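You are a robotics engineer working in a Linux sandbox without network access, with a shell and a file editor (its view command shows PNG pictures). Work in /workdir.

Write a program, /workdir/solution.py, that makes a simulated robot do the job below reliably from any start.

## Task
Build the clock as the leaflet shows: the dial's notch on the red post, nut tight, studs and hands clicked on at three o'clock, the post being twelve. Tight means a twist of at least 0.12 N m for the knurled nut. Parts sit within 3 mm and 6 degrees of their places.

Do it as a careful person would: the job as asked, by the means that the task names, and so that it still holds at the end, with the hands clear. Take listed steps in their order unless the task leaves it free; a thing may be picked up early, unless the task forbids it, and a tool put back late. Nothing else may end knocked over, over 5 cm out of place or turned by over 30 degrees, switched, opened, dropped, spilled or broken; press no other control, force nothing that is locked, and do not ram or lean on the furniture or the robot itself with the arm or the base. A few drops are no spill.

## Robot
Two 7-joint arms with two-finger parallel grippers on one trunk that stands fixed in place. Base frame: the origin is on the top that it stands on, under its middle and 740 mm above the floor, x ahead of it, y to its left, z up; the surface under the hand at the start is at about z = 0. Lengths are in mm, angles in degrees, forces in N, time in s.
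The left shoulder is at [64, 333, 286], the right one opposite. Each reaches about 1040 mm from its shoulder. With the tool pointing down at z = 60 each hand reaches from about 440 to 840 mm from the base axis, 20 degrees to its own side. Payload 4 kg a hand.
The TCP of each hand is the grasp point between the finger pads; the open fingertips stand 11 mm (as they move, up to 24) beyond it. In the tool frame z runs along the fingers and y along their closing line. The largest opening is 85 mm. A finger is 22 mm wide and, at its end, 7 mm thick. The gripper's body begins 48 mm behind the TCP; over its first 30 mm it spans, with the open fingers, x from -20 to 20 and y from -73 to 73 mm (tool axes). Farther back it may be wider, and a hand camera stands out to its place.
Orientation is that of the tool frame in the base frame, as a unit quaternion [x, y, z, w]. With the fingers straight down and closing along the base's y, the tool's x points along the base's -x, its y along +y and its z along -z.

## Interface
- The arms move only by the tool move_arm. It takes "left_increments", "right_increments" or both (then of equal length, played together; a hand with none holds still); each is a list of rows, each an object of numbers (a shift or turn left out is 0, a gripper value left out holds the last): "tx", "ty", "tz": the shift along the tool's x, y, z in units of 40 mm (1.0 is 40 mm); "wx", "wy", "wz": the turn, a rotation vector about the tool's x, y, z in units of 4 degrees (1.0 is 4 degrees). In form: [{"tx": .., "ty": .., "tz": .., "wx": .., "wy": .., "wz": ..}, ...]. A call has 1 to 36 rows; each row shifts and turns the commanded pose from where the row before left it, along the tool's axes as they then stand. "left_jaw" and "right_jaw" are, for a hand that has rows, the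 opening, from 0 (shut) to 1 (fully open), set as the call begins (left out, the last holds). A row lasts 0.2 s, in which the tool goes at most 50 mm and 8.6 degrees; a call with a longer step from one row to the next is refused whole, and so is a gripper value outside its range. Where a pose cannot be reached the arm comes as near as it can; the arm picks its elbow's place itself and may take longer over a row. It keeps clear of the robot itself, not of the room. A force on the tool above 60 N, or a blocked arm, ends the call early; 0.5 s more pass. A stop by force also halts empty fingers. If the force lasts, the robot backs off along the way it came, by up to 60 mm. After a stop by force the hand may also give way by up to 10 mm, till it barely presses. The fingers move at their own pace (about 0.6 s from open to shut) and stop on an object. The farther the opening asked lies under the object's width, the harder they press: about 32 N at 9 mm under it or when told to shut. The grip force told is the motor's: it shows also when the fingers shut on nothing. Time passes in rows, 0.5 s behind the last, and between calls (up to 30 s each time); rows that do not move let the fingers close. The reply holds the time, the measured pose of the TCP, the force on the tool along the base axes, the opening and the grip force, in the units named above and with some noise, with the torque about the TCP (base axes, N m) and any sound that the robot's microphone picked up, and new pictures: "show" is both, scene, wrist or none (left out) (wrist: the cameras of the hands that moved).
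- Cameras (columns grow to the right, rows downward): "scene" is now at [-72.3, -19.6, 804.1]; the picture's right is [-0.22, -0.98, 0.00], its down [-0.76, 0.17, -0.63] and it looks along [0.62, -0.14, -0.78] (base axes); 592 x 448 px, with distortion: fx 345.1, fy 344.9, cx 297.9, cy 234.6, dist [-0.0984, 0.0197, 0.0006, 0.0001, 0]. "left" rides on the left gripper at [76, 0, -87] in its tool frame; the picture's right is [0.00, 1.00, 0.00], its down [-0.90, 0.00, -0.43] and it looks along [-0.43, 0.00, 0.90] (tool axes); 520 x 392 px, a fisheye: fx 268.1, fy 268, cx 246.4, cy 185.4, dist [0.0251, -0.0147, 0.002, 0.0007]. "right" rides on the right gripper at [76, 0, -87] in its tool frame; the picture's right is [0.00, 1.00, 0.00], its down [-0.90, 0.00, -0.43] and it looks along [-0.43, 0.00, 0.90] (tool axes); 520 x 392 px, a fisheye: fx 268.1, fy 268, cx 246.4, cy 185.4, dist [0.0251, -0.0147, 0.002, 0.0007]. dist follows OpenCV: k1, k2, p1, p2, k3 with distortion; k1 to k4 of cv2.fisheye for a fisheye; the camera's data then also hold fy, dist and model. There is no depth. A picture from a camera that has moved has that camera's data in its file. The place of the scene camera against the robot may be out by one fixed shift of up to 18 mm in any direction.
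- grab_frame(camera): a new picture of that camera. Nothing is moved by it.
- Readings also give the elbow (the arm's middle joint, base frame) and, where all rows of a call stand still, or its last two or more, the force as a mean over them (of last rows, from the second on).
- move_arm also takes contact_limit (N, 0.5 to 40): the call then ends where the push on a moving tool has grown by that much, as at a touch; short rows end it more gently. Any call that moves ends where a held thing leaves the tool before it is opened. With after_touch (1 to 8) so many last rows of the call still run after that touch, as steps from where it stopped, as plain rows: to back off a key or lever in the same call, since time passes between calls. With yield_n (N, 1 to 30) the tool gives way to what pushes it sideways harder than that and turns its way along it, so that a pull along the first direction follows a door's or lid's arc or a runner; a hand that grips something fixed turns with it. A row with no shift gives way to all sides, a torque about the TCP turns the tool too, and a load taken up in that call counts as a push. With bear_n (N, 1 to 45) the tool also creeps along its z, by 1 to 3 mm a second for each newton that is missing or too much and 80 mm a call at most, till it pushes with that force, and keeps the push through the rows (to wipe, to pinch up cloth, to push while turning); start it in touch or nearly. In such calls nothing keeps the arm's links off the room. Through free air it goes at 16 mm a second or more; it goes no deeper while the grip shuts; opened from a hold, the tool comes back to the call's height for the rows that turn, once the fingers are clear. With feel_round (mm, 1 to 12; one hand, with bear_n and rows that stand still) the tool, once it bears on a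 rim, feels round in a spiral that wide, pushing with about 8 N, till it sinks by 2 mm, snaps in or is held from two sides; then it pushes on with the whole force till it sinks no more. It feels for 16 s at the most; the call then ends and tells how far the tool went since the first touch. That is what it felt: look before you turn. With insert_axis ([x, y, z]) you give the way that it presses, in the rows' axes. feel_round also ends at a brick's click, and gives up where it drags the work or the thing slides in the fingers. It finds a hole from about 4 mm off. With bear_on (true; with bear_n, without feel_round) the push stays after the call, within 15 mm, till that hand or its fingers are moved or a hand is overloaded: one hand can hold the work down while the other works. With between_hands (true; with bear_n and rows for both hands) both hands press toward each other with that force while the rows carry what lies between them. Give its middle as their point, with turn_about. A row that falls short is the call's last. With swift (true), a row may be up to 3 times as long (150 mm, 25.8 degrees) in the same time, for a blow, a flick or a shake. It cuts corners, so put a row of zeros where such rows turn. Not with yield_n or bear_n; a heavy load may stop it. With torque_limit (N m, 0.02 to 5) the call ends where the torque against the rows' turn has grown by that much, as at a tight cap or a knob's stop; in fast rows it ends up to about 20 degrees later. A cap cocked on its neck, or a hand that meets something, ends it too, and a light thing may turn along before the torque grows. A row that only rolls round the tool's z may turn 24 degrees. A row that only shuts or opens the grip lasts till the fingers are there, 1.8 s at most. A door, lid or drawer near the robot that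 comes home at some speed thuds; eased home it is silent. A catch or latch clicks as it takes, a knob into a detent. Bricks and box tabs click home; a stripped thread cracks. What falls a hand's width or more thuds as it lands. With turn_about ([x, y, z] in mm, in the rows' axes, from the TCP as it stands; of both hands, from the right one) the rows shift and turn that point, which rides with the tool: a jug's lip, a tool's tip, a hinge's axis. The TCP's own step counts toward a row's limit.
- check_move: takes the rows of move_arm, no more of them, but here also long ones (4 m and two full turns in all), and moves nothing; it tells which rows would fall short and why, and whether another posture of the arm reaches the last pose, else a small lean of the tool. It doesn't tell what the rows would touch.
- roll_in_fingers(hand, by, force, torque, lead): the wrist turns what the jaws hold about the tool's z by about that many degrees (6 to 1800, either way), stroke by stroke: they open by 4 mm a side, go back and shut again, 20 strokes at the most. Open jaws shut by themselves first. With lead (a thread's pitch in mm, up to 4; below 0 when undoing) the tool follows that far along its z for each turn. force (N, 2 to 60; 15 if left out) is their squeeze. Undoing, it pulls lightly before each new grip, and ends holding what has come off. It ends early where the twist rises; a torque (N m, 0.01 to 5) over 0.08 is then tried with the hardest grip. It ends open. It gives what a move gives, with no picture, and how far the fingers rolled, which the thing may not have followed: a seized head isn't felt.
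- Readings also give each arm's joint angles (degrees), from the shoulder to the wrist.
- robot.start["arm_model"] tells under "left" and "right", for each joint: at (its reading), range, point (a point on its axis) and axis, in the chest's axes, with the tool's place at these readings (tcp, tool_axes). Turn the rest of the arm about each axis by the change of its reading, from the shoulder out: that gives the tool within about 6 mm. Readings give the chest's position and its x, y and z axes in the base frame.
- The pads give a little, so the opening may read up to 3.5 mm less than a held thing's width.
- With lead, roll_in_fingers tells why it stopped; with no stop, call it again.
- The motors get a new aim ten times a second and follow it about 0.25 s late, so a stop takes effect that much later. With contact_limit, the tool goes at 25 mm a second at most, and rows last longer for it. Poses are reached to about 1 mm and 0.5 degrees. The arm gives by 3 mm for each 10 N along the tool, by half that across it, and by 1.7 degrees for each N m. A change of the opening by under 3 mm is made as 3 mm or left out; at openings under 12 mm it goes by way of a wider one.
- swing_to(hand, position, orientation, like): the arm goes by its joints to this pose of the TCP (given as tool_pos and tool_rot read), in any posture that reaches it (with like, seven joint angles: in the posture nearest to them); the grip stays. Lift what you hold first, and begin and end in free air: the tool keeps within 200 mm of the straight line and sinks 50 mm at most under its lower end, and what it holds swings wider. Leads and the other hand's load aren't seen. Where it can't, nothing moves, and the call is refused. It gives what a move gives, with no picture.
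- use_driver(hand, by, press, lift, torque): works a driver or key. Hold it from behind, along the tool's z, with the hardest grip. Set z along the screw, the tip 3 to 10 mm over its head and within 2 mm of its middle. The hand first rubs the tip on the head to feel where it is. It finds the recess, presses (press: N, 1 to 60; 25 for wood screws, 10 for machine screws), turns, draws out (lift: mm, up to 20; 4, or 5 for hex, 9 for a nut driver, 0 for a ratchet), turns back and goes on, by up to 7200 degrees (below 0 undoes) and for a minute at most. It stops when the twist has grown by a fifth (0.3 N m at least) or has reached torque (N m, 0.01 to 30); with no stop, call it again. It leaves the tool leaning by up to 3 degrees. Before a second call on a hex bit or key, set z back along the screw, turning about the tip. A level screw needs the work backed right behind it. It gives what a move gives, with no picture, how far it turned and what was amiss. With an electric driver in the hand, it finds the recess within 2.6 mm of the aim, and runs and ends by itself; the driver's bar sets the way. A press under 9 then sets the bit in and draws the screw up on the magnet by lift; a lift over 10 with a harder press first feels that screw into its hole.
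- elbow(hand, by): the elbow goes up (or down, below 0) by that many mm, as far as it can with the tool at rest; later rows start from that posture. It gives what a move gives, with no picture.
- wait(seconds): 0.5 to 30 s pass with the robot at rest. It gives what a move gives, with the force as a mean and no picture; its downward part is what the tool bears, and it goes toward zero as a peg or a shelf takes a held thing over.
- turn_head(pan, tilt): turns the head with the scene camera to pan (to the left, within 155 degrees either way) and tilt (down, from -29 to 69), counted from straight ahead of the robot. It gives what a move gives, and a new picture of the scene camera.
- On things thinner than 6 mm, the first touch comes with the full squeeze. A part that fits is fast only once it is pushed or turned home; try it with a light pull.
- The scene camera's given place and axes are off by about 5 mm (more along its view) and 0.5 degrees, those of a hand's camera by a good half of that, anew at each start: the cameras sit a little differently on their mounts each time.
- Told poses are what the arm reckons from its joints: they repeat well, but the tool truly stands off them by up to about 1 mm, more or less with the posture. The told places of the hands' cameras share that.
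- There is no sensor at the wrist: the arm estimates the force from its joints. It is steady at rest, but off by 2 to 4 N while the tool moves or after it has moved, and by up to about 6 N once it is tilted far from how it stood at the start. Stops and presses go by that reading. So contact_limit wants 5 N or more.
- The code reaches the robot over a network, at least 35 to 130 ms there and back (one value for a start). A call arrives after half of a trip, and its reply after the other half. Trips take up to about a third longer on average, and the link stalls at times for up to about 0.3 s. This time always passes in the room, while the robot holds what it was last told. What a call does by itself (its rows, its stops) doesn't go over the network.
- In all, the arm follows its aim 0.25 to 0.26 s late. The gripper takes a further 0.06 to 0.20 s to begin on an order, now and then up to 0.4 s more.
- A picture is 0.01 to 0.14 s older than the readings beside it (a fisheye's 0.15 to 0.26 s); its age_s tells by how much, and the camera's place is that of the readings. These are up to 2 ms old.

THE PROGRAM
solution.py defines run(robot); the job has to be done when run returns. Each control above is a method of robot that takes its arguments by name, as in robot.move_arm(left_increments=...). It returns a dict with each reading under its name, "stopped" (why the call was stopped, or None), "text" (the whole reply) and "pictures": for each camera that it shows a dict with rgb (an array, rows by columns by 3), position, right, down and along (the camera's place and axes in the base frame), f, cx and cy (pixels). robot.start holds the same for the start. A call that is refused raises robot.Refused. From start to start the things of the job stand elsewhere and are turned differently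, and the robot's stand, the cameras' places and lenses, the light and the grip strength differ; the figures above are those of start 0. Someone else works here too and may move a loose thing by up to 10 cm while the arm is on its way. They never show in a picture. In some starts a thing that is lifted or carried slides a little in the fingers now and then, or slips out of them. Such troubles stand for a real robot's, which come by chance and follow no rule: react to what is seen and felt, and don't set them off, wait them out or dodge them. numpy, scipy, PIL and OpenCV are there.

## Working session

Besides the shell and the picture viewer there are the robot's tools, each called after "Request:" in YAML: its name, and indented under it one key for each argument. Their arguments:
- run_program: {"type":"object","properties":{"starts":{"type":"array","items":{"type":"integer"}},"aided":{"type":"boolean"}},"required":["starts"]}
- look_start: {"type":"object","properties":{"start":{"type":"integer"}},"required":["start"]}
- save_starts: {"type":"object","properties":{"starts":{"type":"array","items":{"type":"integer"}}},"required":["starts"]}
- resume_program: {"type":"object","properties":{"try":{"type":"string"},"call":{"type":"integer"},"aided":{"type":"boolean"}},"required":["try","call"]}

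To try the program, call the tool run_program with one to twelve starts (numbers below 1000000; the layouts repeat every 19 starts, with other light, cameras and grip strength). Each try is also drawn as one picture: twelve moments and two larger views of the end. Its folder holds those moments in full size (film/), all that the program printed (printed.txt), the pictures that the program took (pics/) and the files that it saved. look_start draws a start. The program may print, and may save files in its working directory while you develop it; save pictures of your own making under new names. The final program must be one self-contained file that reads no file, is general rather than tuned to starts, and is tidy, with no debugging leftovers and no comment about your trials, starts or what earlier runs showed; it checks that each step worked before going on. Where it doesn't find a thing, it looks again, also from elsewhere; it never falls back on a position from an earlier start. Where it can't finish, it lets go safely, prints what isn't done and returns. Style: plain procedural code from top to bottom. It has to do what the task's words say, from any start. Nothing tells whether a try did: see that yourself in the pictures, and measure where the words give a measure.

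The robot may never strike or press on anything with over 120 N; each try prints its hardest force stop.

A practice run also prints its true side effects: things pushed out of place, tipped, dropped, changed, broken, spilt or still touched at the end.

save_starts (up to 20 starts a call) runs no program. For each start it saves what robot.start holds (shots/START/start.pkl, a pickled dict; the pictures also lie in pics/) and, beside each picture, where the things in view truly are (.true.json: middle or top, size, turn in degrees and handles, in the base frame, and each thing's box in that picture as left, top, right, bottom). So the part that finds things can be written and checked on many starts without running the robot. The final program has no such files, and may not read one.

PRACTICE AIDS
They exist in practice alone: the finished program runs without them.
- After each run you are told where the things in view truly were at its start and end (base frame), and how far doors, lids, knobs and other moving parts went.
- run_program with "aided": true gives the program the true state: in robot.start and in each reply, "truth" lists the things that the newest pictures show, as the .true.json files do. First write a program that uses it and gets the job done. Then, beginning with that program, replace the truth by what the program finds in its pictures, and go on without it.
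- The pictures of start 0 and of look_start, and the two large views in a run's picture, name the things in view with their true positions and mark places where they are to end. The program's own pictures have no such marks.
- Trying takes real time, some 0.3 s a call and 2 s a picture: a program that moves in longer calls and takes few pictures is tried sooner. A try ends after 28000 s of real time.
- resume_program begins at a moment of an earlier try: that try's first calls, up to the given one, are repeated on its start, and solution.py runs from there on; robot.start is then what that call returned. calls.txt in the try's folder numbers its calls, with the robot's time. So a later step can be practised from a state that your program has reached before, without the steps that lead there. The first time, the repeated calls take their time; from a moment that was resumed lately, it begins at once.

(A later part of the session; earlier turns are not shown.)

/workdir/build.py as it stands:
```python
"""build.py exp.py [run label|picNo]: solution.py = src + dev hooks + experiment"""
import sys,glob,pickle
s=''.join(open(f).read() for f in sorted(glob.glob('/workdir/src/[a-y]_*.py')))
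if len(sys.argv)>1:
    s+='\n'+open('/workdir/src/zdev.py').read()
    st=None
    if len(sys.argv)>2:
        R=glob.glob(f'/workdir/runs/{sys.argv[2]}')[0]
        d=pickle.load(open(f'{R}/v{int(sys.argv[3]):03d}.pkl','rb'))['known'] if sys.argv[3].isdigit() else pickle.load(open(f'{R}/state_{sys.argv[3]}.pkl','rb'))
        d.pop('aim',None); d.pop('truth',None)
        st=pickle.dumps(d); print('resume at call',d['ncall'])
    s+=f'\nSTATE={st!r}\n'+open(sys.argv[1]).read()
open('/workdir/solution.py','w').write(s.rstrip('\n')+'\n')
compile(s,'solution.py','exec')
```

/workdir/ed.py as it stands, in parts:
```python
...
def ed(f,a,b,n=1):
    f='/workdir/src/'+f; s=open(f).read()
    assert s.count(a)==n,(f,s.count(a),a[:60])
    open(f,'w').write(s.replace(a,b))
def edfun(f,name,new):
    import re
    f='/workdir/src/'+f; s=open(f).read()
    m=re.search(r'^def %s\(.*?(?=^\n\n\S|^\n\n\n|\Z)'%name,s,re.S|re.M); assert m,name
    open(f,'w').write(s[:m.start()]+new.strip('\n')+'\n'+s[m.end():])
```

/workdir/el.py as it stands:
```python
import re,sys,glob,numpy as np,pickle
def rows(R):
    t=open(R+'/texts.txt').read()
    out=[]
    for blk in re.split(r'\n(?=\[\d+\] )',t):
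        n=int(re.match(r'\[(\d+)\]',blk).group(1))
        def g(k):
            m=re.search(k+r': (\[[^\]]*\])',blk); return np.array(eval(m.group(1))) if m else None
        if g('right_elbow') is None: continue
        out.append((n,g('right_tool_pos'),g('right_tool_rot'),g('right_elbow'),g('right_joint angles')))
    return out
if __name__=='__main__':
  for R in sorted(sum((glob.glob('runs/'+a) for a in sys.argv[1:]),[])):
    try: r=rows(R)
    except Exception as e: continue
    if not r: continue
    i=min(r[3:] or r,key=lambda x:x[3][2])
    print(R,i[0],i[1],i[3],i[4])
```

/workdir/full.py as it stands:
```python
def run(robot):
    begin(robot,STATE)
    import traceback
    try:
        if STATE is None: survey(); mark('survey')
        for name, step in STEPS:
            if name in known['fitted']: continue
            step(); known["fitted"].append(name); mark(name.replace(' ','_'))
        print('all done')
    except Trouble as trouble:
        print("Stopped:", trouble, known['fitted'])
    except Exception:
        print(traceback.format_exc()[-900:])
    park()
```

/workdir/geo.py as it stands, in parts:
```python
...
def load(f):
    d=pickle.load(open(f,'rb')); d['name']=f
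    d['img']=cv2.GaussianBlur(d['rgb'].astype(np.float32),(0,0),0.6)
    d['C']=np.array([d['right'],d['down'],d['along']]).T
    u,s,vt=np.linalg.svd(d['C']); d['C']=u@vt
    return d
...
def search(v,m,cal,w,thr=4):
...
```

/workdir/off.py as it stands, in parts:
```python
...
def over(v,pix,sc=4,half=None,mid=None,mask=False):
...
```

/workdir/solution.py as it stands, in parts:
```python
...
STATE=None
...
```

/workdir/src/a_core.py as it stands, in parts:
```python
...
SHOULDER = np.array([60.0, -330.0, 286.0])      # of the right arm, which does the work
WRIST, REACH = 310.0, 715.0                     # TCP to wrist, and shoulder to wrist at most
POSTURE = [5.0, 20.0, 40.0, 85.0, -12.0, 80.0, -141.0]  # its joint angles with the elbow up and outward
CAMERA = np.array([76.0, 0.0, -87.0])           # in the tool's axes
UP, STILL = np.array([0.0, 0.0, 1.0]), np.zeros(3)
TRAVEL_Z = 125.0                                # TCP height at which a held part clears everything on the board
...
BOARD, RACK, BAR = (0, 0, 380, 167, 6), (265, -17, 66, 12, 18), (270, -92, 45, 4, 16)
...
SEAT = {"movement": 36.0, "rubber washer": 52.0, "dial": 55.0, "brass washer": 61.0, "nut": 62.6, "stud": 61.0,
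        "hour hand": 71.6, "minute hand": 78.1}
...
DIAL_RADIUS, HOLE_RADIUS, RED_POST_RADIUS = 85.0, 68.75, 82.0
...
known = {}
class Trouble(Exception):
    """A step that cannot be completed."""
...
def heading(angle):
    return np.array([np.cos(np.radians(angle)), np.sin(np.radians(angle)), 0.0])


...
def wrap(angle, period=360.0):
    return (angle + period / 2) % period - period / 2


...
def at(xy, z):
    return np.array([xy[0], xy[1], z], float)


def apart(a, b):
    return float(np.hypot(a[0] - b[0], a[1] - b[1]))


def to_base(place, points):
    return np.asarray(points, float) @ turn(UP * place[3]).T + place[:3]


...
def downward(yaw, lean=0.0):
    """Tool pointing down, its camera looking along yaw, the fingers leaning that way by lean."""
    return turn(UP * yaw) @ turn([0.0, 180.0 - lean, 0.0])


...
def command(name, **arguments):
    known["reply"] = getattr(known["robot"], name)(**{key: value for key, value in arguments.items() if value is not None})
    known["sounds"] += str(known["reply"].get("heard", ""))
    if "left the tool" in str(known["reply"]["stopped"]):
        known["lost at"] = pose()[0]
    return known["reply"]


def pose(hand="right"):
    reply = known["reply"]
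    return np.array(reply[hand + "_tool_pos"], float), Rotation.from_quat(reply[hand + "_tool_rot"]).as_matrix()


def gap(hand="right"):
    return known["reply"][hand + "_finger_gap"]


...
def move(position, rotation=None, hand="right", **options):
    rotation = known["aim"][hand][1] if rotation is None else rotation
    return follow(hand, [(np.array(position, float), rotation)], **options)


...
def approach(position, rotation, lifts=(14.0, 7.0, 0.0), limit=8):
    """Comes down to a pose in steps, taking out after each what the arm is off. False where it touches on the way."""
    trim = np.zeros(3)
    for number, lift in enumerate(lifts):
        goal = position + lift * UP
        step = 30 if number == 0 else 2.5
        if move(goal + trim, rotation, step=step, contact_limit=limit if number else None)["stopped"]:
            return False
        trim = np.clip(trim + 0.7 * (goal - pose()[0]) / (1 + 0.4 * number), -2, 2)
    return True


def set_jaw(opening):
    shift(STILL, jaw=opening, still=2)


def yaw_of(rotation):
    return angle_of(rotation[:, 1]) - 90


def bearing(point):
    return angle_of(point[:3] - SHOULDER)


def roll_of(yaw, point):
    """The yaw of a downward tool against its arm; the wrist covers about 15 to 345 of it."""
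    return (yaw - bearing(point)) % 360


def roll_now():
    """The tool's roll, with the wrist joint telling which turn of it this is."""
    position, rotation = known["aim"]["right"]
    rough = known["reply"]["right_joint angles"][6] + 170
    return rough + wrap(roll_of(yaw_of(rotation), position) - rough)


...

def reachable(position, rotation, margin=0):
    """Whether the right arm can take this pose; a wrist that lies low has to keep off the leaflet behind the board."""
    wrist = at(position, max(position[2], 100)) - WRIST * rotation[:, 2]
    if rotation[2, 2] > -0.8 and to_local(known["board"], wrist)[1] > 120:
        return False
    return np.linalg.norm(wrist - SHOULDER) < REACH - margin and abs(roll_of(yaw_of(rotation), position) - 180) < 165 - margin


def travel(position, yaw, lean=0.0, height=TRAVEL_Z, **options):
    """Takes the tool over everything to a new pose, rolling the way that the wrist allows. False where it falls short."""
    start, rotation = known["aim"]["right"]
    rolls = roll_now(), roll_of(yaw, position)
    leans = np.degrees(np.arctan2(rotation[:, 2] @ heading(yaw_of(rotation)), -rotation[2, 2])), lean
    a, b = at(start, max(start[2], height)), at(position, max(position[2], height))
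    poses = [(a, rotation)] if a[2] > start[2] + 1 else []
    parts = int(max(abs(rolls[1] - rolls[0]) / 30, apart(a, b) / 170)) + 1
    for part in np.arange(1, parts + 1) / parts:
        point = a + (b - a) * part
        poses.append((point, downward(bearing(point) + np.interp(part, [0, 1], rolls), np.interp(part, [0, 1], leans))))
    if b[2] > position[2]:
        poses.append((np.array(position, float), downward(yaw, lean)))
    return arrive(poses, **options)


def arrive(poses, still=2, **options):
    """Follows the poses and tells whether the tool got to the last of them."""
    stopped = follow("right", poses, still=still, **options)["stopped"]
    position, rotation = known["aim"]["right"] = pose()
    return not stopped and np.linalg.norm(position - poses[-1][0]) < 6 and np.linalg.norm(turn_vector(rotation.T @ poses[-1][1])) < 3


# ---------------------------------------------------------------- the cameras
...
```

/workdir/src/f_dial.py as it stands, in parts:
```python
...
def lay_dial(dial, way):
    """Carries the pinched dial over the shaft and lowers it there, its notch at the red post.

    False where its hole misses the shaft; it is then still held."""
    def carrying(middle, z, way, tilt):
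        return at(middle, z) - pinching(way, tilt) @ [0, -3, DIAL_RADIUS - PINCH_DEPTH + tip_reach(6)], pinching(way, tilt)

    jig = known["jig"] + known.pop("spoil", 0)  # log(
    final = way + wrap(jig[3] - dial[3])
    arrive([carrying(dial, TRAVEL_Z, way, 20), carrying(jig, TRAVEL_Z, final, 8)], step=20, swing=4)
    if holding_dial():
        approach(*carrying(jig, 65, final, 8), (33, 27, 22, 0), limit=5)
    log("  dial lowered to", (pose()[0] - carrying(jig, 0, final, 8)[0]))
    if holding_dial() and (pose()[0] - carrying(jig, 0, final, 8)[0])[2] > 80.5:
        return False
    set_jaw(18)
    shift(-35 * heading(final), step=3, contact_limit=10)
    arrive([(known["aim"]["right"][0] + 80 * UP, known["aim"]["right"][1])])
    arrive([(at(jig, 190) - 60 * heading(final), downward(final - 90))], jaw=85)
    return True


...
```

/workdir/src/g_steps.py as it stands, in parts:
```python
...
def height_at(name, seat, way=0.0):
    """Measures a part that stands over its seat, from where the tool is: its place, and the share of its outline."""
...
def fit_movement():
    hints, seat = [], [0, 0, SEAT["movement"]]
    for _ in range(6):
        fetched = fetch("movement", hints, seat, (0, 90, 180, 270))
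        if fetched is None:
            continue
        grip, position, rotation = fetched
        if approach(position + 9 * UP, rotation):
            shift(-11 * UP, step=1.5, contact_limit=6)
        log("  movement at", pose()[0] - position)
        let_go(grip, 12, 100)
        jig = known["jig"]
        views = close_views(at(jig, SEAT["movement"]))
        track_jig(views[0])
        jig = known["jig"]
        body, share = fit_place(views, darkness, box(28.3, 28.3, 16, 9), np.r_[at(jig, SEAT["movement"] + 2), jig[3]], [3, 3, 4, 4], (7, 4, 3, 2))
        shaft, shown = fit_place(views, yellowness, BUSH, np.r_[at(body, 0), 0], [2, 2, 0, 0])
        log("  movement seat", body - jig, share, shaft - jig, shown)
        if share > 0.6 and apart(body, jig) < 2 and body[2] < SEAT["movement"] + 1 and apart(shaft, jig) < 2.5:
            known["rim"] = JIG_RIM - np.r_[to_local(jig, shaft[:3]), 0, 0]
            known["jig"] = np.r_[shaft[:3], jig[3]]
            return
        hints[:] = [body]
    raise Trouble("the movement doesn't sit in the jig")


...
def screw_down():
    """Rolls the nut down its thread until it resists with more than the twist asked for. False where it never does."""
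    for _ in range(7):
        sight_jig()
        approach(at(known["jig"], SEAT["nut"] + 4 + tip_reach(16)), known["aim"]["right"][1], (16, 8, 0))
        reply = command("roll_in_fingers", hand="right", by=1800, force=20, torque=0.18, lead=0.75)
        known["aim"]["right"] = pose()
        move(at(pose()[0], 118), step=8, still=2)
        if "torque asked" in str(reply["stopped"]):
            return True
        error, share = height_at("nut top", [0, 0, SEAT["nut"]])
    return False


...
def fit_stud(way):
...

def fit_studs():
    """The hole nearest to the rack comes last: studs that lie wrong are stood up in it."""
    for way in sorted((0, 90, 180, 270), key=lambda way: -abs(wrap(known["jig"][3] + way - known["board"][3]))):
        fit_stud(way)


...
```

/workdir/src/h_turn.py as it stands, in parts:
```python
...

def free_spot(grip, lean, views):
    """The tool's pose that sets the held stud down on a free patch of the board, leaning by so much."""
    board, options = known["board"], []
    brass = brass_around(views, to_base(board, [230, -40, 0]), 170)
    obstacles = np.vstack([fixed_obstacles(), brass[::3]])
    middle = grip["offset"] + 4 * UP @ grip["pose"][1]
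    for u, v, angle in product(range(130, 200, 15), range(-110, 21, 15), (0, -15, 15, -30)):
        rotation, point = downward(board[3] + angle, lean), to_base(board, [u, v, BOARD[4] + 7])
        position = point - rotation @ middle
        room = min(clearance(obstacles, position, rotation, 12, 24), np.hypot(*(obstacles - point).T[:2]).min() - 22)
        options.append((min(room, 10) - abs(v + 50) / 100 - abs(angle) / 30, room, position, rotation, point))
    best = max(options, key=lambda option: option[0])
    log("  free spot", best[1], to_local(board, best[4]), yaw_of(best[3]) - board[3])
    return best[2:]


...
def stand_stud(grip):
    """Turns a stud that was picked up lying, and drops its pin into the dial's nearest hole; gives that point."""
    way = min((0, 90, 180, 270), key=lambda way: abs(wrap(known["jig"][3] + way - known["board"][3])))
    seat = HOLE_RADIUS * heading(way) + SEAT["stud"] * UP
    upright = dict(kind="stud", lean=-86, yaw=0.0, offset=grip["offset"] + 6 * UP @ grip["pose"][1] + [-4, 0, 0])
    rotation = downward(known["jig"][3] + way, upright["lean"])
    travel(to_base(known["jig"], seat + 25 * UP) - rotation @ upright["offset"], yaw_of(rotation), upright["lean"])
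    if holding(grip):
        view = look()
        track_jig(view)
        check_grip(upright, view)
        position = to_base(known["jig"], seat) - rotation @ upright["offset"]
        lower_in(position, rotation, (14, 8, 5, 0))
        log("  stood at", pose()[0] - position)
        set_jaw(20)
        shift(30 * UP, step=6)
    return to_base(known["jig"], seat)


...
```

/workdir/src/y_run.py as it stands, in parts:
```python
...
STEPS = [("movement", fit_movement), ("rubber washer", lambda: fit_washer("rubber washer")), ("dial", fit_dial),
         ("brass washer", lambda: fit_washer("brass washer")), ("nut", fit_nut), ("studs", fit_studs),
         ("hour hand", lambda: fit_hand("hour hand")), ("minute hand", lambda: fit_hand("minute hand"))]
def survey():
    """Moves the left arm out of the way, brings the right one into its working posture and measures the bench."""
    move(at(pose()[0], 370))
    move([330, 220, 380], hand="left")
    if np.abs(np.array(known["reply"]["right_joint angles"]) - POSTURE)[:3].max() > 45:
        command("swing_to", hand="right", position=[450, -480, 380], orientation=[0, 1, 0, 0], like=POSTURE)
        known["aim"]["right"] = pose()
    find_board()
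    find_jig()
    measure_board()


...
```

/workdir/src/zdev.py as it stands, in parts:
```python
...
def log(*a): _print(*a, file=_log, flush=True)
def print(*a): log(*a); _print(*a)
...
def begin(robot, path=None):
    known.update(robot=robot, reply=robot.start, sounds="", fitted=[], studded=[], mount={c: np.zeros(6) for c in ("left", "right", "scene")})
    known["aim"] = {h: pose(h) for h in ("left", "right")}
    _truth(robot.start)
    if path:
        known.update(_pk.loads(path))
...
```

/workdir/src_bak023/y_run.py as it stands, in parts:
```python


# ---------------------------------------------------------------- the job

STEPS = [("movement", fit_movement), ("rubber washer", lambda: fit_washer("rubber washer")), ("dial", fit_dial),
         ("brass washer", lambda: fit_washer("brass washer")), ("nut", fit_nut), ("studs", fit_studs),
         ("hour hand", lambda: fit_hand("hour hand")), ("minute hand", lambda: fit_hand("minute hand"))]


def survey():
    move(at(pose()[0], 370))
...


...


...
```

View /workdir/runs/033_start58/film.png

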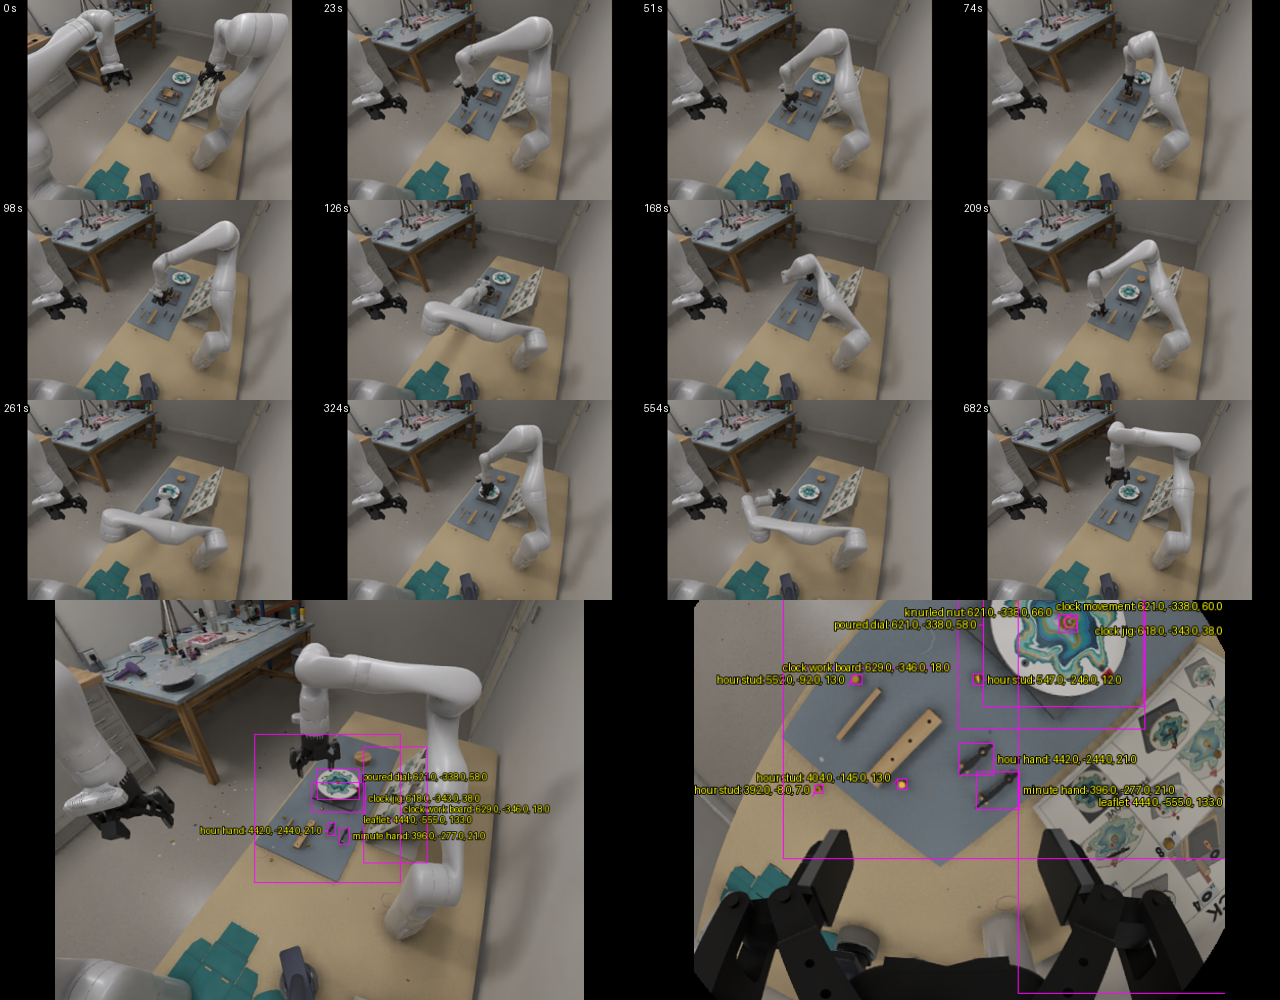

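```bash
cd /workdir; cat > x5.py <<'E'
def st(tag):
    r=known['reply']; print(tag, np.round(pose()[0]), np.round(r['right_elbow']), np.round(r['right_joint angles']))
def run(robot):
    begin(robot,STATE)
    jig=known['jig']; b=known['board']
    print(robot.start['arm_model']['right'] if 'arm_model' in robot.start else '')
    way = min((0, 90, 180, 270), key=lambda way: abs(wrap(jig[3] + way - b[3])))
    seat = to_base(jig, HOLE_RADIUS * heading(way) + 100 * UP)
    for turnby in (0,-20):
        travel(to_base(b,[250,-60,125]), b[3]+90, jaw=12); st('start')
        travel(at(seat,125), jig[3]+way+turnby, 0); st('over')
        for lean in (-30,-60,-86):
            travel(at(seat,125), jig[3]+way+turnby, lean); st('lean %d'%lean)
            command('elbow',hand='right',by=300); st('  up')
        for z in (105,98,92):
            move(at(seat,z),step=3); st('z')
        command('wait',seconds=3); st('wait')
        move(at(seat,125),step=6); st('z')
        travel(to_base(b,[150,0,125]), b[3]+60); st('back')
E
python build.py x5.py 033_start58 survey
```

```text
resume at call 15
```

Request:
resume_program:
  try: "033_start58"
  call: 15

```text
start 58: the program ran to its end; ended at 82 s after 28 calls; force stops 0; side effects: none; picture: runs/034_start58/film.png
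truly, at the start (base frame, mm): clock jig middle [618.0, -343.0, 38.0], turned 137.0 degrees; clock movement middle [368.0, -83.0, 30.0], turned -152.0 degrees; rubber washer middle [522.0, -108.0, 17.0], turned 135.0 degrees; poured dial middle [773.0, -521.0, 39.0], turned 100.0 degrees; brass washer middle [486.0, -72.0, 17.0], turned 135.0 degrees; knurled nut middle [551.0, -241.0, 10.0], turned -134.0 degrees; hour stud middle [552.0, -92.0, 13.0], turned -133.0 degrees; hour stud middle [498.0, -137.0, 13.0], turned -16.0 degrees; hour stud middle [404.0, -145.0, 13.0], turned 29.0 degrees; hour stud middle [392.0, -8.0, 7.0], turned -125.0 degrees; hour hand middle [442.0, -244.0, 21.0], turned 135.0 degrees; minute hand middle [396.0, -277.0, 21.0], turned 45.0 degrees; leaflet middle [446.0, -555.0, 133.0], turned 135.0 degrees; clock work board middle [629.0, -346.0, 18.0], turned 135.0 degrees
truly, at the end (base frame, mm): clock jig middle [618.0, -343.0, 38.0], turned 137.0 degrees; clock movement middle [368.0, -83.0, 30.0], turned -152.0 degrees; rubber washer middle [522.0, -108.0, 17.0], turned 135.0 degrees; poured dial middle [773.0, -521.0, 39.0], turned 100.0 degrees; brass washer middle [486.0, -72.0, 17.0], turned 135.0 degrees; knurled nut middle [551.0, -241.0, 10.0], turned -134.0 degrees; hour stud middle [552.0, -92.0, 13.0], turned -133.0 degrees; hour stud middle [498.0, -137.0, 13.0], turned -16.0 degrees; hour stud middle [404.0, -145.0, 13.0], turned 29.0 degrees; hour stud middle [392.0, -8.0, 7.0], turned -125.0 degrees; hour hand middle [442.0, -244.0, 21.0], turned 135.0 degrees; minute hand middle [396.0, -277.0, 21.0], turned 45.0 degrees; clock work board middle [629.0, -346.0, 18.0], turned 135.0 degrees; leaflet middle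 [446.0, -555.0, 133.0], turned 135.0 degrees
_axes': [[-1.0, -0.0003, -0.0005], [-0.0003, 1.0, -0.0003], [0.0005, -0.0003, -1.0]]}
start [ 496. -127.  124.] [ 314. -300.  620.] [  8.  38. -26.  94.  20.  54.   4.]
over [ 571. -293.  125.] [ 317. -327.  619.] [  2.  38.  -3.  88.   2.  54. -48.]
lean -30 [ 572. -292.  125.] [ 254. -191.  632.] [ 37.  34.  25. 110.  29.  26. -86.]
  up [ 571. -292.  125.] [ 267. -231.  639.] [ 27.  33.  10. 109.  44.  31. -98.]
lean -60 [ 570. -292.  125.] [170.  30. 474.] [  74.   63.   62.  121.   60.    9. -142.]
  up [ 571. -292.  125.] [ 278. -122.  580.] [  45.   46.   14.  120.   91.   48. -163.]
lean -86 [ 572. -293.  125.] [ 437. -203.  422.] [  20.   72.  -29.  115.  108.  113. -175.]
  up [ 572. -293.  125.] [ 437. -203.  422.] [  20.   72.  -29.  115.  108.  113. -175.]
z [ 572. -293.  105.] [ 450. -213.  394.] [  18.   76.  -31.  114.  110.  116. -175.]
z [ 572. -294.   98.] [ 453. -215.  384.] [  17.   77.  -31.  113.  111.  117. -175.]
z [ 572. -293.   92.] [ 453. -213.  379.] [  17.   78.  -31.  113.  112.  117. -176.]
wait [ 572. -293.   92.] [ 453. -213.  379.] [  17.   78.  -31.  113.  112.  117. -176.]
z [ 572. -293.  126.] [ 436. -202.  424.] [  20.   71.  -28.  115.  108.  113. -175.]
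back [ 525. -239.  126.] [ 360. -490.  534.] [-26.  55. -70.  95.  55.  70. -41.]
start [ 497. -128.  125.] [ 404. -418.  512.] [-13.  58. -74.  93.  58.  75. -26.]
over [ 572. -292.  125.] [ 344. -469.  563.] [-25.  50. -53.  87.  42.  65. -99.]
lean -30 [ 571. -293.  126.] [ 347. -345.  593.] [  -2.   44.  -37.   98.   63.   66. -129.]
  up [ 572. -293.  126.] [ 311. -268.  618.] [  15.   38.  -10.   98.   48.   52. -118.]
lean -60 [ 571. -292.  125.] [ 317. -131.  553.] [  39.   50.    5.  101.   66.   65. -147.]
  up [ 571. -292.  125.] [ 317. -131.  553.] [  39.   50.    5.  101.   66.   65. -147.]
lean -86 [ 571. -293.  126.] [321. -39. 442.] [  49.   68.   14.   96.   69.   79. -160.]
  up [ 571. -293.  126.] [321. -39. 442.] [  49.   68.   14.   96.   69.   79. -160.]
z [ 572. -292.  105.] [326. -34. 423.] [  49.   71.   14.   94.   69.   79. -161.]
z [ 572. -292.   98.] [327. -32. 416.] [  49.   72.   14.   94.   69.   79. -162.]
z [ 572. -293.   91.] [329. -31. 411.] [  49.   72.   14.   93.   69.   79. -162.]
wait [ 572. -293.   91.] [329. -31. 411.] [  49.   72.   14.   93.   69.   79. -162.]
z [ 572. -292.  124.] [320. -37. 441.] [  49.   68.   14.   95.   69.   79. -160.]
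back [ 525. -239.  125.] [ 329. -424.  596.] [-18.  43. -47.  95.  36.  58. -27.]
```

```bash
cd /workdir; python - <<'E'
from el import *
from scipy.spatial.transform import Rotation as Ro
np.set_printoptions(linewidth=200,suppress=True,precision=0)
for R in sorted(glob.glob('runs/02[235]*')):
    try: r=rows(R)
    except: continue
    last=None
    for n,p,q,e,j in r:
        M=Ro.from_quat(q).as_matrix(); 
        if (j[5]<22 or e[2]<300 or abs(j[6])>170 or abs(j[4])>120 or j[5]>112) and n>3:
            if last is None or n-last>12:
                yaw=np.degrees(np.arctan2(M[1,1],M[0,1]))-90; b=np.degrees(np.arctan2(p[1]+330,p[0]-60))
                print(R[5:],n,p,'tz %.2f'%M[2,2],'roll %.0f'%((yaw-b)%360),e,j)
            last=n
E
```

```text
023_start40 206 [ 535. -273.   98.] tz -0.07 roll 128 [ 45.  82. 200.] [  93.  101.   69.  115.    6.   21. -118.]
023_start42 190 [ 606. -239.   63.] tz -0.41 roll 126 [123.  84. 246.] [ 83.  94.  79. 105. -46.  25. -57.]
023_start42 368 [ 586. -408.   98.] tz -0.07 roll 144 [167.  51. 143.] [  76.  109.   74.  122.  -14.   -5. -100.]
023_start43 78 [ 764. -566.  167.] tz -0.80 roll 180 [ 335. -435.  587.] [-20.  44.  -2.  79.   5.  20.  -4.]
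023_start43 253 [ 580. -376.   98.] tz -0.07 roll 146 [139.  59. 146.] [ 80. 109.  71. 126. -24. -11. -91.]
023_start44 204 [ 640. -178.   64.] tz -0.41 roll 90 [276.  31. 295.] [  60.   88.   65.   52.   -5.   80. -106.]
023_start46 26 [ 393. -257.   34.] tz -1.00 roll 175 [ 287. -287.  638.] [ 12.  33.   0. 126.  -0.  21.  -4.]
023_start46 77 [ 763. -564.  169.] tz -0.81 roll 180 [ 340. -415.  588.] [-16.  44.   5.  78.  -8.  21.   6.]
023_start47 75 [ 765. -564.  170.] tz -0.80 roll 180 [ 332. -444.  586.] [-22.  44.  -6.  78.   9.  21.  -7.]
023_start49 29 [ 559. -295.  124.] tz -0.99 roll 322 [ 331. -206.  583.] [-159.  -44. -140.   85.  -32.   68.  171.]
023_start52 24 [ 377. -270.   48.] tz -1.00 roll 249 [ 272. -320.  649.] [  4.  30.  -8. 129.  12.  22.  58.]
023_start52 78 [ 765. -566.  171.] tz -0.80 roll 180 [ 341. -414.  587.] [-16.  44.   6.  78. -11.  22.   9.]
023_start54 299 [ 360. -201.   45.] tz -1.00 roll 207 [ 268. -272.  647.] [ 17.  31.  -8. 128.  12.  21.  15.]
025_start47 67 [ 766. -562.  170.] tz -0.80 roll 180 [ 331. -442.  587.] [-21.  44.  -5.  79.  10.  20.  -7.]
025_start47 97 [ 764. -564.  170.] tz -0.80 roll 180 [ 334. -433.  588.] [-20.  44.  -2.  79.   3.  20.  -2.]
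```

```bash
cd /workdir; cat > x5.py <<'E'
def st(tag):
    r=known['reply']; print(tag, np.round(pose()[0]), np.round(r['right_elbow']), np.round(r['right_joint angles']))
def run(robot):
    begin(robot,STATE)
    b=known['board']
    for seat in ([556,-280,110],[590,-410,110]):
      for roll in (90,102,114):
        for r0 in (60,300):
            p=to_base(b,[250,-60,125]); travel(p, bearing(p)+r0, jaw=12)
            travel(np.array(seat,float), bearing(np.array(seat))+roll, -86); st('%d %d'%(roll,r0))
    travel(p, bearing(p)+180, jaw=12); st('end')
E
python build.py x5.py 033_start58 survey
```

```text
resume at call 15
```

Request:
resume_program:
  try: "033_start58"
  call: 15

```text
start 58: the program ran to its end; ended at 167 s after 33 calls; force stops 0; side effects: none; picture: runs/035_start58/film.png
truly, at the start (base frame, mm): clock jig middle [618.0, -343.0, 38.0], turned 137.0 degrees; clock movement middle [368.0, -83.0, 30.0], turned -152.0 degrees; rubber washer middle [522.0, -108.0, 17.0], turned 135.0 degrees; poured dial middle [773.0, -521.0, 39.0], turned 100.0 degrees; brass washer middle [486.0, -72.0, 17.0], turned 135.0 degrees; knurled nut middle [551.0, -241.0, 10.0], turned -134.0 degrees; hour stud middle [552.0, -92.0, 13.0], turned -133.0 degrees; hour stud middle [498.0, -137.0, 13.0], turned -16.0 degrees; hour stud middle [404.0, -145.0, 13.0], turned 29.0 degrees; hour stud middle [392.0, -8.0, 7.0], turned -125.0 degrees; hour hand middle [442.0, -244.0, 21.0], turned 135.0 degrees; minute hand middle [396.0, -277.0, 21.0], turned 45.0 degrees; leaflet middle [446.0, -555.0, 133.0], turned 135.0 degrees; clock work board middle [629.0, -346.0, 18.0], turned 135.0 degrees
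truly, at the end (base frame, mm): clock jig middle [618.0, -343.0, 38.0], turned 137.0 degrees; clock movement middle [368.0, -83.0, 30.0], turned -152.0 degrees; rubber washer middle [522.0, -108.0, 17.0], turned 135.0 degrees; poured dial middle [773.0, -521.0, 39.0], turned 100.0 degrees; brass washer middle [486.0, -72.0, 17.0], turned 135.0 degrees; knurled nut middle [551.0, -241.0, 10.0], turned -134.0 degrees; hour stud middle [552.0, -92.0, 13.0], turned -133.0 degrees; hour stud middle [498.0, -137.0, 13.0], turned -16.0 degrees; hour stud middle [404.0, -145.0, 13.0], turned 29.0 degrees; hour stud middle [392.0, -8.0, 7.0], turned -125.0 degrees; hour hand middle [442.0, -244.0, 21.0], turned 135.0 degrees; minute hand middle [396.0, -277.0, 21.0], turned 45.0 degrees; clock work board middle [629.0, -346.0, 18.0], turned 135.0 degrees; leaflet middle [446.0, -555.0, 133.0], turned 135.0 degrees
90 60 [ 556. -280.  110.] [308.   2. 356.] [  54.   80.   35.   70.   35.   87. -134.]
90 300 [ 557. -280.  110.] [356. -48. 385.] [  44.   76.   14.   70. -129.  -96.   35.]
102 60 [ 556. -280.  109.] [345. -50. 417.] [  45.   72.    8.   84. -118.  -90.   25.]
102 300 [ 556. -280.  109.] [ 392. -105.  414.] [  35.   72.  -10.   84. -107. -102.   20.]
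114 60 [ 556. -280.  110.] [377. -96. 434.] [ 37.  70.  -8.  97. -99. -96.  12.]
114 300 [ 557. -279.  110.] [ 404. -130.  423.] [  31.   71.  -18.   96.  -94. -104.   11.]
90 60 [ 590. -410.  110.] [ 446. -185.  370.] [  21.   78.   -0.   61. -116. -106.   36.]
90 300 [ 591. -410.  110.] [ 437. -163.  369.] [  25.   78.    8.   61. -122. -102.   38.]
102 60 [ 590. -410.  110.] [ 421. -148.  404.] [  28.   74.    7.   77. -114.  -92.   30.]
102 300 [ 591. -410.  111.] [ 422. -150.  404.] [  27.   74.    6.   77. -114.  -93.   30.]
114 60 [ 590. -410.  109.] [ 408. -141.  429.] [  29.   70.    6.   91. -105.  -85.   20.]
114 300 [ 589. -410.  111.] [ 444. -221.  420.] [  17.   72.  -15.   91.  -93. -101.   17.]
end [ 496. -126.  125.] [ 395. -408.  528.] [ -12.   56.  -70.   93. -125.  -72.  135.]
```

```bash
cd /workdir; cat runs/035_start58/printed.txt
```

```text
90 60 [ 556. -280.  110.] [308.   2. 356.] [  54.   80.   35.   70.   35.   87. -134.]
90 300 [ 557. -280.  110.] [356. -48. 385.] [  44.   76.   14.   70. -129.  -96.   35.]
102 60 [ 556. -280.  109.] [345. -50. 417.] [  45.   72.    8.   84. -118.  -90.   25.]
102 300 [ 556. -280.  109.] [ 392. -105.  414.] [  35.   72.  -10.   84. -107. -102.   20.]
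114 60 [ 556. -280.  110.] [377. -96. 434.] [ 37.  70.  -8.  97. -99. -96.  12.]
114 300 [ 557. -279.  110.] [ 404. -130.  423.] [  31.   71.  -18.   96.  -94. -104.   11.]
90 60 [ 590. -410.  110.] [ 446. -185.  370.] [  21.   78.   -0.   61. -116. -106.   36.]
90 300 [ 591. -410.  110.] [ 437. -163.  369.] [  25.   78.    8.   61. -122. -102.   38.]
102 60 [ 590. -410.  110.] [ 421. -148.  404.] [  28.   74.    7.   77. -114.  -92.   30.]
102 300 [ 591. -410.  111.] [ 422. -150.  404.] [  27.   74.    6.   77. -114.  -93.   30.]
114 60 [ 590. -410.  109.] [ 408. -141.  429.] [  29.   70.    6.   91. -105.  -85.   20.]
114 300 [ 589. -410.  111.] [ 444. -221.  420.] [  17.   72.  -15.   91.  -93. -101.   17.]
end [ 496. -126.  125.] [ 395. -408.  528.] [ -12.   56.  -70.   93. -125.  -72.  135.]
```

```bash
cd /workdir; python - <<'E'
import glob,pickle,re,numpy as np
np.set_printoptions(linewidth=200,suppress=True,precision=0)
seen={}
for f in sorted(glob.glob('runs/0[23]*/state_survey.pkl')):
    n=int(re.search(r'start(\d+)',f).group(1))%19
    d=pickle.load(open(f,'rb')); b,j=d['board'],d['jig']
    c,s=np.cos(np.radians(b[3])),np.sin(np.radians(b[3])); r=j[:2]-b[:2]
    seen[n]=(b,j,np.array([c*r[0]+s*r[1],-s*r[0]+c*r[1]]),round((j[3]-b[3])%360))
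for n in sorted(seen): print(n,*seen[n])
E
```

```text
0 [ 604. -306.    0.  134.] [ 588. -323.    0. -136.] [-0. 24.] 90
1 [ 630. -346.    0.  135.] [ 622. -339.    0. -132.] [11.  1.] 92
2 [ 611. -319.    0.  134.] [ 595. -335.    0. -136.] [-0. 22.] 90
4 [ 666. -451.    0.  135.] [ 649. -468.    0. -135.] [ 0. 24.] 90
5 [ 701. -416.    0.  135.] [ 648. -431.    0.  -39.] [26. 48.] 186
6 [ 659. -364.    0.  135.] [ 643. -380.    0. -135.] [-0. 23.] 90
7 [ 728. -435.    0.  134.] [ 711. -452.    0. -136.] [ 0. 24.] 90
8 [ 701. -416.   -0.  135.] [ 685. -432.    0. -135.] [-0. 23.] 90
9 [ 702. -416.    0.  135.] [ 685. -433.    0. -135.] [ 0. 24.] 90
10 [ 626. -334.    0.  135.] [ 610. -351.    0. -135.] [-0. 23.] 90
11 [ 687. -394.    0.  134.] [ 671. -410.    0. -136.] [-0. 22.] 90
12 [ 665. -383.    0.  135.] [ 618. -418.    0. -140.] [ 9. 58.] 85
13 [ 630. -345.   -0.  135.] [ 614. -363.    0. -135.] [-0. 24.] 90
14 [ 701. -417.    0.  135.] [ 723. -398.    0.   44.] [ -2. -28.] 269
15 [ 629. -346.    0.  135.] [ 553. -381.    0.  134.] [29. 79.] 359
16 [ 664. -452.    0.  135.] [ 648. -469.    0. -135.] [-0. 23.] 90
17 [ 647. -348.   -0.  136.] [ 608. -387.    0. -138.] [ 0. 55.] 86
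18 [ 665. -382.    0.  135.] [ 718. -327.    0.   39.] [  1. -76.] 264
```

```bash
cd /workdir; cat ed.py; python - <<'E'
from ed import *
ed('src/a_core.py','POSTURE = [5.0, 20.0, 40.0, 85.0, -12.0, 80.0, -141.0]  # its joint angles with the elbow up and outward',
 'POSTURE = [5.0, 20.0, 0.0, 85.0, 0.0, 75.0, 0.0]  # its joint angles with the elbow up and the wrist bent down')
edfun('src/a_core.py','reachable','''def reachable(position, rotation, margin=0):
    """Whether the right arm can take this pose; a tool that leans far has to come in from the left of its arm."""
    wrist = at(position, max(position[2], 100)) - WRIST * rotation[:, 2]
    middle, range_ = (180, 165 - margin) if rotation[2, 2] < -0.8 else (90, 35 - margin / 2)
    return np.linalg.norm(wrist - SHOULDER) < REACH - margin and abs(roll_of(yaw_of(rotation), position) - middle) < range_


def take_posture():
    """Lifts the right hand clear of everything and swings its arm into the working posture."""
    move(at(pose()[0], 370))
    command("swing_to", hand="right", position=[500, -330, 380], orientation=[1, 0, 0, 0], like=POSTURE)
    known["aim"]["right"] = pose()
''')
edfun('src/a_core.py','travel','''def travel(position, yaw, lean=0.0, height=TRAVEL_Z, **options):
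    """Takes the tool over everything to a new pose, rolling the way that the wrist allows. False where it falls short.

    A tool that leans far is righted before it rolls, so that the wrist doesn't flip over."""
    if known["reply"]["right_joint angles"][5] < 0 and pose()[1][2, 2] < -0.9:
        take_posture()
    start, rotation = known["aim"]["right"]
    rolls = roll_now(), roll_of(yaw, position)
    leans = np.array([np.degrees(np.arctan2(rotation[:, 2] @ heading(yaw_of(rotation)), -rotation[2, 2])), lean])
    if np.any(leans > -50):
        leans[leans < -50] = 0.0
    a, b = at(start, max(start[2], height)), at(position, max(position[2], height))
    poses = [(a, rotation)] if a[2] > start[2] + 1 else []
    parts = int(max(abs(rolls[1] - rolls[0]) / 30, apart(a, b) / 170)) + 1
    for part in np.arange(rotation[2, 2] < -0.65, parts + 1) / parts:
        point = a + (b - a) * part
        poses.append((point, downward(bearing(point) + np.interp(part, [0, 1], rolls), np.interp(part, [0, 1], leans))))
    if leans[1] != lean:
        poses.append((b, downward(yaw, lean)))
    if b[2] > position[2]:
        poses.append((np.array(position, float), downward(yaw, lean)))
    return arrive(poses, **options)
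''')
ed('src/a_core.py','''    if "left the tool" in str(known["reply"]["stopped"]):
        known["lost at"] = pose()[0]
''','''    if "left the tool" in str(known["reply"]["stopped"]):
        known["lost at"] = pose()[0]
    if "on something outside" in str(known["reply"]["stopped"]):
        raise Trouble("the arm has run into something")
''')
ed('src/y_run.py','''    if np.abs(np.array(known["reply"]["right_joint angles"]) - POSTURE)[:3].max() > 45:
        command("swing_to", hand="right", position=[450, -480, 380], orientation=[0, 1, 0, 0], like=POSTURE)
        known["aim"]["right"] = pose()
''','''    take_posture()
''')
ed('src/f_dial.py','jig = known["jig"] + known.pop("spoil", 0)  # log(','jig = known["jig"]')
ed('src/g_steps.py','''        error, share = height_at("nut top", [0, 0, SEAT["nut"]])
    return False''','''    return False''')
edfun('src/g_steps.py','fit_studs','''def fit_studs():
    for way in sorted((0, 90, 180, 270), key=lambda way: way == spare_hole()):
        fit_stud(way)
''')
ed('src/h_turn.py','''def free_spot(''','''def spare_hole():
    """The way of the hole that studs are stood up in, and which is filled last: towards the rack, and not at the post."""
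    return min((90, 180, 270), key=lambda way: abs(wrap(known["jig"][3] + way - known["board"][3] + 30)))


def free_spot(''')
ed('src/h_turn.py','''    way = min((0, 90, 180, 270), key=lambda way: abs(wrap(known["jig"][3] + way - known["board"][3])))
    seat = HOLE_RADIUS * heading(way) + SEAT["stud"] * UP
''','''    seat = HOLE_RADIUS * heading(spare_hole()) + SEAT["stud"] * UP
''')
ed('src/h_turn.py','rotation = downward(known["jig"][3] + way, upright["lean"])','rotation = downward(bearing(to_base(known["jig"], seat)) + 108, upright["lean"])')
ed('src/h_turn.py','''    for u, v, angle in product(range(130, 200, 15), range(-110, 21, 15), (0, -15, 15, -30)):
        rotation, point = downward(board[3] + angle, lean), to_base(board, [u, v, BOARD[4] + 7])
''','''    for u, v, roll in product(range(130, 200, 15), range(-110, 21, 15), (105, 117, 90, 75)):
        point = to_base(board, [u, v, BOARD[4] + 7])
        rotation = downward(bearing(point) + roll, lean)
''')
ed('src/h_turn.py','- abs(angle) / 30,','- abs(roll - 105) / 30,')
E
grep -n "stop" runs/0[23]*/log.txt | grep -i "block" | cut -c1-50,100-260 | grep -v 033_start58 | head
```

```text
"""ed(file, old, new): exact, unique replacement"""
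def ed(f,a,b,n=1):
    f='/workdir/src/'+f; s=open(f).read()
    assert s.count(a)==n,(f,s.count(a),a[:60])
    open(f,'w').write(s.replace(a,b))
def edfun(f,name,new):
    import re
    f='/workdir/src/'+f; s=open(f).read()
    m=re.search(r'^def %s\(.*?(?=^\n\n\S|^\n\n\n|\Z)'%name,s,re.S|re.M); assert m,name
    open(f,'w').write(s[:m.start()]+new.strip('\n')+'\n'+s[m.end():])Traceback (most recent call last):
  File "<stdin>", line 2, in <module>
  File "/workdir/ed.py", line 3, in ed
    f='/workdir/src/'+f; s=open(f).read()
                           ~~~~^^^
FileNotFoundError: [Errno 2] No such file or directory: '/workdir/src/src/a_core.py'
```

```bash
cd /workdir; python - <<'E'
from ed import *
ed('a_core.py','POSTURE = [5.0, 20.0, 40.0, 85.0, -12.0, 80.0, -141.0]  # its joint angles with the elbow up and outward',
 'POSTURE = [5.0, 20.0, 0.0, 85.0, 0.0, 75.0, 0.0]  # its joint angles with the elbow up and the wrist bent down')
edfun('a_core.py','reachable','''def reachable(position, rotation, margin=0):
    """Whether the right arm can take this pose; a tool that leans far has to come in from the left of its arm."""
    wrist = at(position, max(position[2], 100)) - WRIST * rotation[:, 2]
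    middle, spread = (180, 165 - margin) if rotation[2, 2] < -0.8 else (90, 35 - margin / 2)
    return np.linalg.norm(wrist - SHOULDER) < REACH - margin and abs(roll_of(yaw_of(rotation), position) - middle) < spread


def take_posture():
    """Lifts the right hand clear of everything and swings its arm into the working posture."""
    move(at(pose()[0], 370))
    command("swing_to", hand="right", position=[500, -330, 380], orientation=[1, 0, 0, 0], like=POSTURE)
    known["aim"]["right"] = pose()
''')
edfun('a_core.py','travel','''def travel(position, yaw, lean=0.0, height=TRAVEL_Z, **options):
    """Takes the tool over everything to a new pose, rolling the way that the wrist allows. False where it falls short.

    A tool that leans far is righted before it rolls, so that the wrist doesn't flip over."""
    if known["reply"]["right_joint angles"][5] < 0 and pose()[1][2, 2] < -0.9:
        take_posture()
    start, rotation = known["aim"]["right"]
    rolls = roll_now(), roll_of(yaw, position)
    leans = np.array([np.degrees(np.arctan2(rotation[:, 2] @ heading(yaw_of(rotation)), -rotation[2, 2])), lean])
    if np.any(leans > -50):
        leans[leans < -50] = 0.0
    a, b = at(start, max(start[2], height)), at(position, max(position[2], height))
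    poses = [(a, rotation)] if a[2] > start[2] + 1 else []
    parts = int(max(abs(rolls[1] - rolls[0]) / 30, apart(a, b) / 170)) + 1
    for part in np.arange(int(rotation[2, 2] < -0.65), parts + 1) / parts:
        point = a + (b - a) * part
        poses.append((point, downward(bearing(point) + np.interp(part, [0, 1], rolls), np.interp(part, [0, 1], leans))))
    if leans[1] != lean:
        poses.append((b, downward(yaw, lean)))
    if b[2] > position[2]:
        poses.append((np.array(position, float), downward(yaw, lean)))
    return arrive(poses, **options)
''')
ed('a_core.py','''    if "left the tool" in str(known["reply"]["stopped"]):
        known["lost at"] = pose()[0]
''','''    if "left the tool" in str(known["reply"]["stopped"]):
        known["lost at"] = pose()[0]
    if "on something outside" in str(known["reply"]["stopped"]):
        raise Trouble("the arm has run into something")
''')
ed('y_run.py','''    move(at(pose()[0], 370))
    move([330, 220, 380], hand="left")
    if np.abs(np.array(known["reply"]["right_joint angles"]) - POSTURE)[:3].max() > 45:
        command("swing_to", hand="right", position=[450, -480, 380], orientation=[0, 1, 0, 0], like=POSTURE)
        known["aim"]["right"] = pose()
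''','''    move([330, 220, 380], hand="left")
    take_posture()
''')
ed('f_dial.py','jig = known["jig"] + known.pop("spoil", 0)  # log(','jig = known["jig"]')
ed('g_steps.py','''        error, share = height_at("nut top", [0, 0, SEAT["nut"]])
    return False''','''    return False''')
edfun('g_steps.py','fit_studs','''def fit_studs():
    for way in sorted((0, 90, 180, 270), key=lambda way: way == spare_hole()):
        fit_stud(way)
''')
ed('h_turn.py','''def free_spot(''','''def spare_hole():
    """The way of the hole that studs are stood up in, and which is filled last: towards the rack, and not at the post."""
    return min((90, 180, 270), key=lambda way: abs(wrap(known["jig"][3] + way - known["board"][3] + 30)))


def free_spot(''')
ed('h_turn.py','''    way = min((0, 90, 180, 270), key=lambda way: abs(wrap(known["jig"][3] + way - known["board"][3])))
    seat = HOLE_RADIUS * heading(way) + SEAT["stud"] * UP
''','''    seat = HOLE_RADIUS * heading(spare_hole()) + SEAT["stud"] * UP
''')
ed('h_turn.py','rotation = downward(known["jig"][3] + way, upright["lean"])','rotation = downward(bearing(to_base(known["jig"], seat)) + 108, upright["lean"])')
ed('h_turn.py','''    for u, v, angle in product(range(130, 200, 15), range(-110, 21, 15), (0, -15, 15, -30)):
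        rotation, point = downward(board[3] + angle, lean), to_base(board, [u, v, BOARD[4] + 7])
''','''    for u, v, roll in product(range(130, 200, 15), range(-110, 21, 15), (105, 117, 90, 75)):
        point = to_base(board, [u, v, BOARD[4] + 7])
        rotation = downward(bearing(point) + roll, lean)
''')
ed('h_turn.py','- abs(angle) / 30,','- abs(roll - 105) / 30,')
E
grep -n "stop" runs/0[23]*/log.txt | grep -i "block" | cut -c1-50,100-260 | grep -v 033_start58 | head -5
python - <<'E'
import glob,pickle,numpy as np
np.set_printoptions(linewidth=200,suppress=True,precision=0)
for f in sorted(glob.glob('/workdir/shots/*/start.pkl'),key=lambda f:int(f.split('/')[-2])):
    d=pickle.load(open(f,'rb')); print(f.split('/')[-2],np.array(d['right_tool_pos']),np.array(d['left_tool_pos']),np.array(d['right_joint angles']))
E
```

```text
0 [ 472. -586.  250.] [374. -41. 353.] [ -16.   27.   25.   83.  -12.   72. -138.]
1 [ 461. -425.  253.] [460. -10. 361.] [  31.   26.   64.   98.  -24.   72. -141.]
2 [ 427. -555.  264.] [372. -53. 265.] [ -10.   20.   30.   92.  -10.   70. -138.]
4 [ 435. -502.  324.] [453. -76. 330.] [   8.   17.   45.   88.  -12.   80. -143.]
5 [ 381. -478.  322.] [369. -74. 361.] [  -0.    6.   28.   98.   -3.   77. -151.]
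6 [ 430. -434.  254.] [537. -81. 328.] [  31.   20.   63.  103.  -20.   69. -142.]
7 [ 444. -497.  284.] [459. -31. 359.] [  10.   20.   47.   93.  -15.   74. -141.]
8 [ 476. -582.  255.] [460.  -8. 359.] [ -15.   28.   26.   82.  -12.   73. -138.]
9 [ 480. -579.  264.] [373. -49. 268.] [ -14.   28.   28.   81.  -13.   75. -138.]
10 [ 484. -490.  312.] [460.  20. 360.] [  10.   24.   48.   82.  -18.   82. -142.]
11 [ 434. -452.  300.] [539. -66. 328.] [  29.   19.   64.   95.  -18.   77. -142.]
12 [ 350. -511.  361.] [541. -58. 331.] [  -9.    4.   25.   93.   -2.   84. -146.]
13 [ 404. -480.  322.] [452. -84. 264.] [  16.   11.   48.   95.   -8.   78. -146.]
14 [ 465. -484.  356.] [451. -87. 298.] [  17.   22.   58.   79.  -19.   89. -141.]
15 [ 394. -546.  361.] [453. -77. 352.] [ -10.   12.   30.   84.   -6.   85. -140.]
16 [ 432. -607.  288.] [374. -42. 270.] [ -25.   22.   18.   83.   -7.   76. -137.]
17 [ 427. -632.  316.] [459. -29. 361.] [ -26.   23.   21.   76.   -8.   82. -133.]
18 [ 436. -423.  345.] [460.  -6. 360.] [  41.   21.   78.   89.  -21.   87. -142.]
```

```bash
cd /workdir; python - <<'E'
from ed import *
edfun('y_run.py','park','''def withdraw():
    """Sets down on the board whatever the hand still holds, and takes the hand away from the clock."""
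    position, rotation = known["aim"]["right"] = pose()
    move(at(position, max(position[2], TRAVEL_Z)), step=8)
    if "board" not in known:
        return
    if gap() > 2 and known["reply"]["right_grip_force"] > 2:
        patch = to_base(known["board"], [160, -40, TRAVEL_Z])
        move(patch)
        move(at(patch, 15), step=5, contact_limit=6)
        set_jaw(gap() + 10)
        move(patch, step=8)
    travel(to_base(known["board"], [200, 0, 280]), known["board"][3] + 45, jaw=85)
''')
edfun('y_run.py','run','''def run(robot):
    known.clear()
    known.update(robot=robot, reply=robot.start, sounds="", fitted=[], studded=[], mount={"right": np.zeros(6), "scene": np.zeros(6)})
    known["aim"] = {hand: pose(hand) for hand in ("left", "right")}
    try:
        survey()
        for name, step in STEPS:
            step()
            known["fitted"].append(name)
        print("The clock is built.")
    except (Trouble, robot.Refused) as trouble:
        print("Stopped: %s. Not done: %s." % (trouble, ", ".join(name for name, _ in STEPS if name not in known["fitted"])))
    try:
        withdraw()
    except (Trouble, robot.Refused) as trouble:
        print("The hand could not be withdrawn: %s." % trouble)
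''')
E
sed -i 's/^    park()/    withdraw()/' full.py drop.py; python build.py full.py
```

```text
(no output)
```

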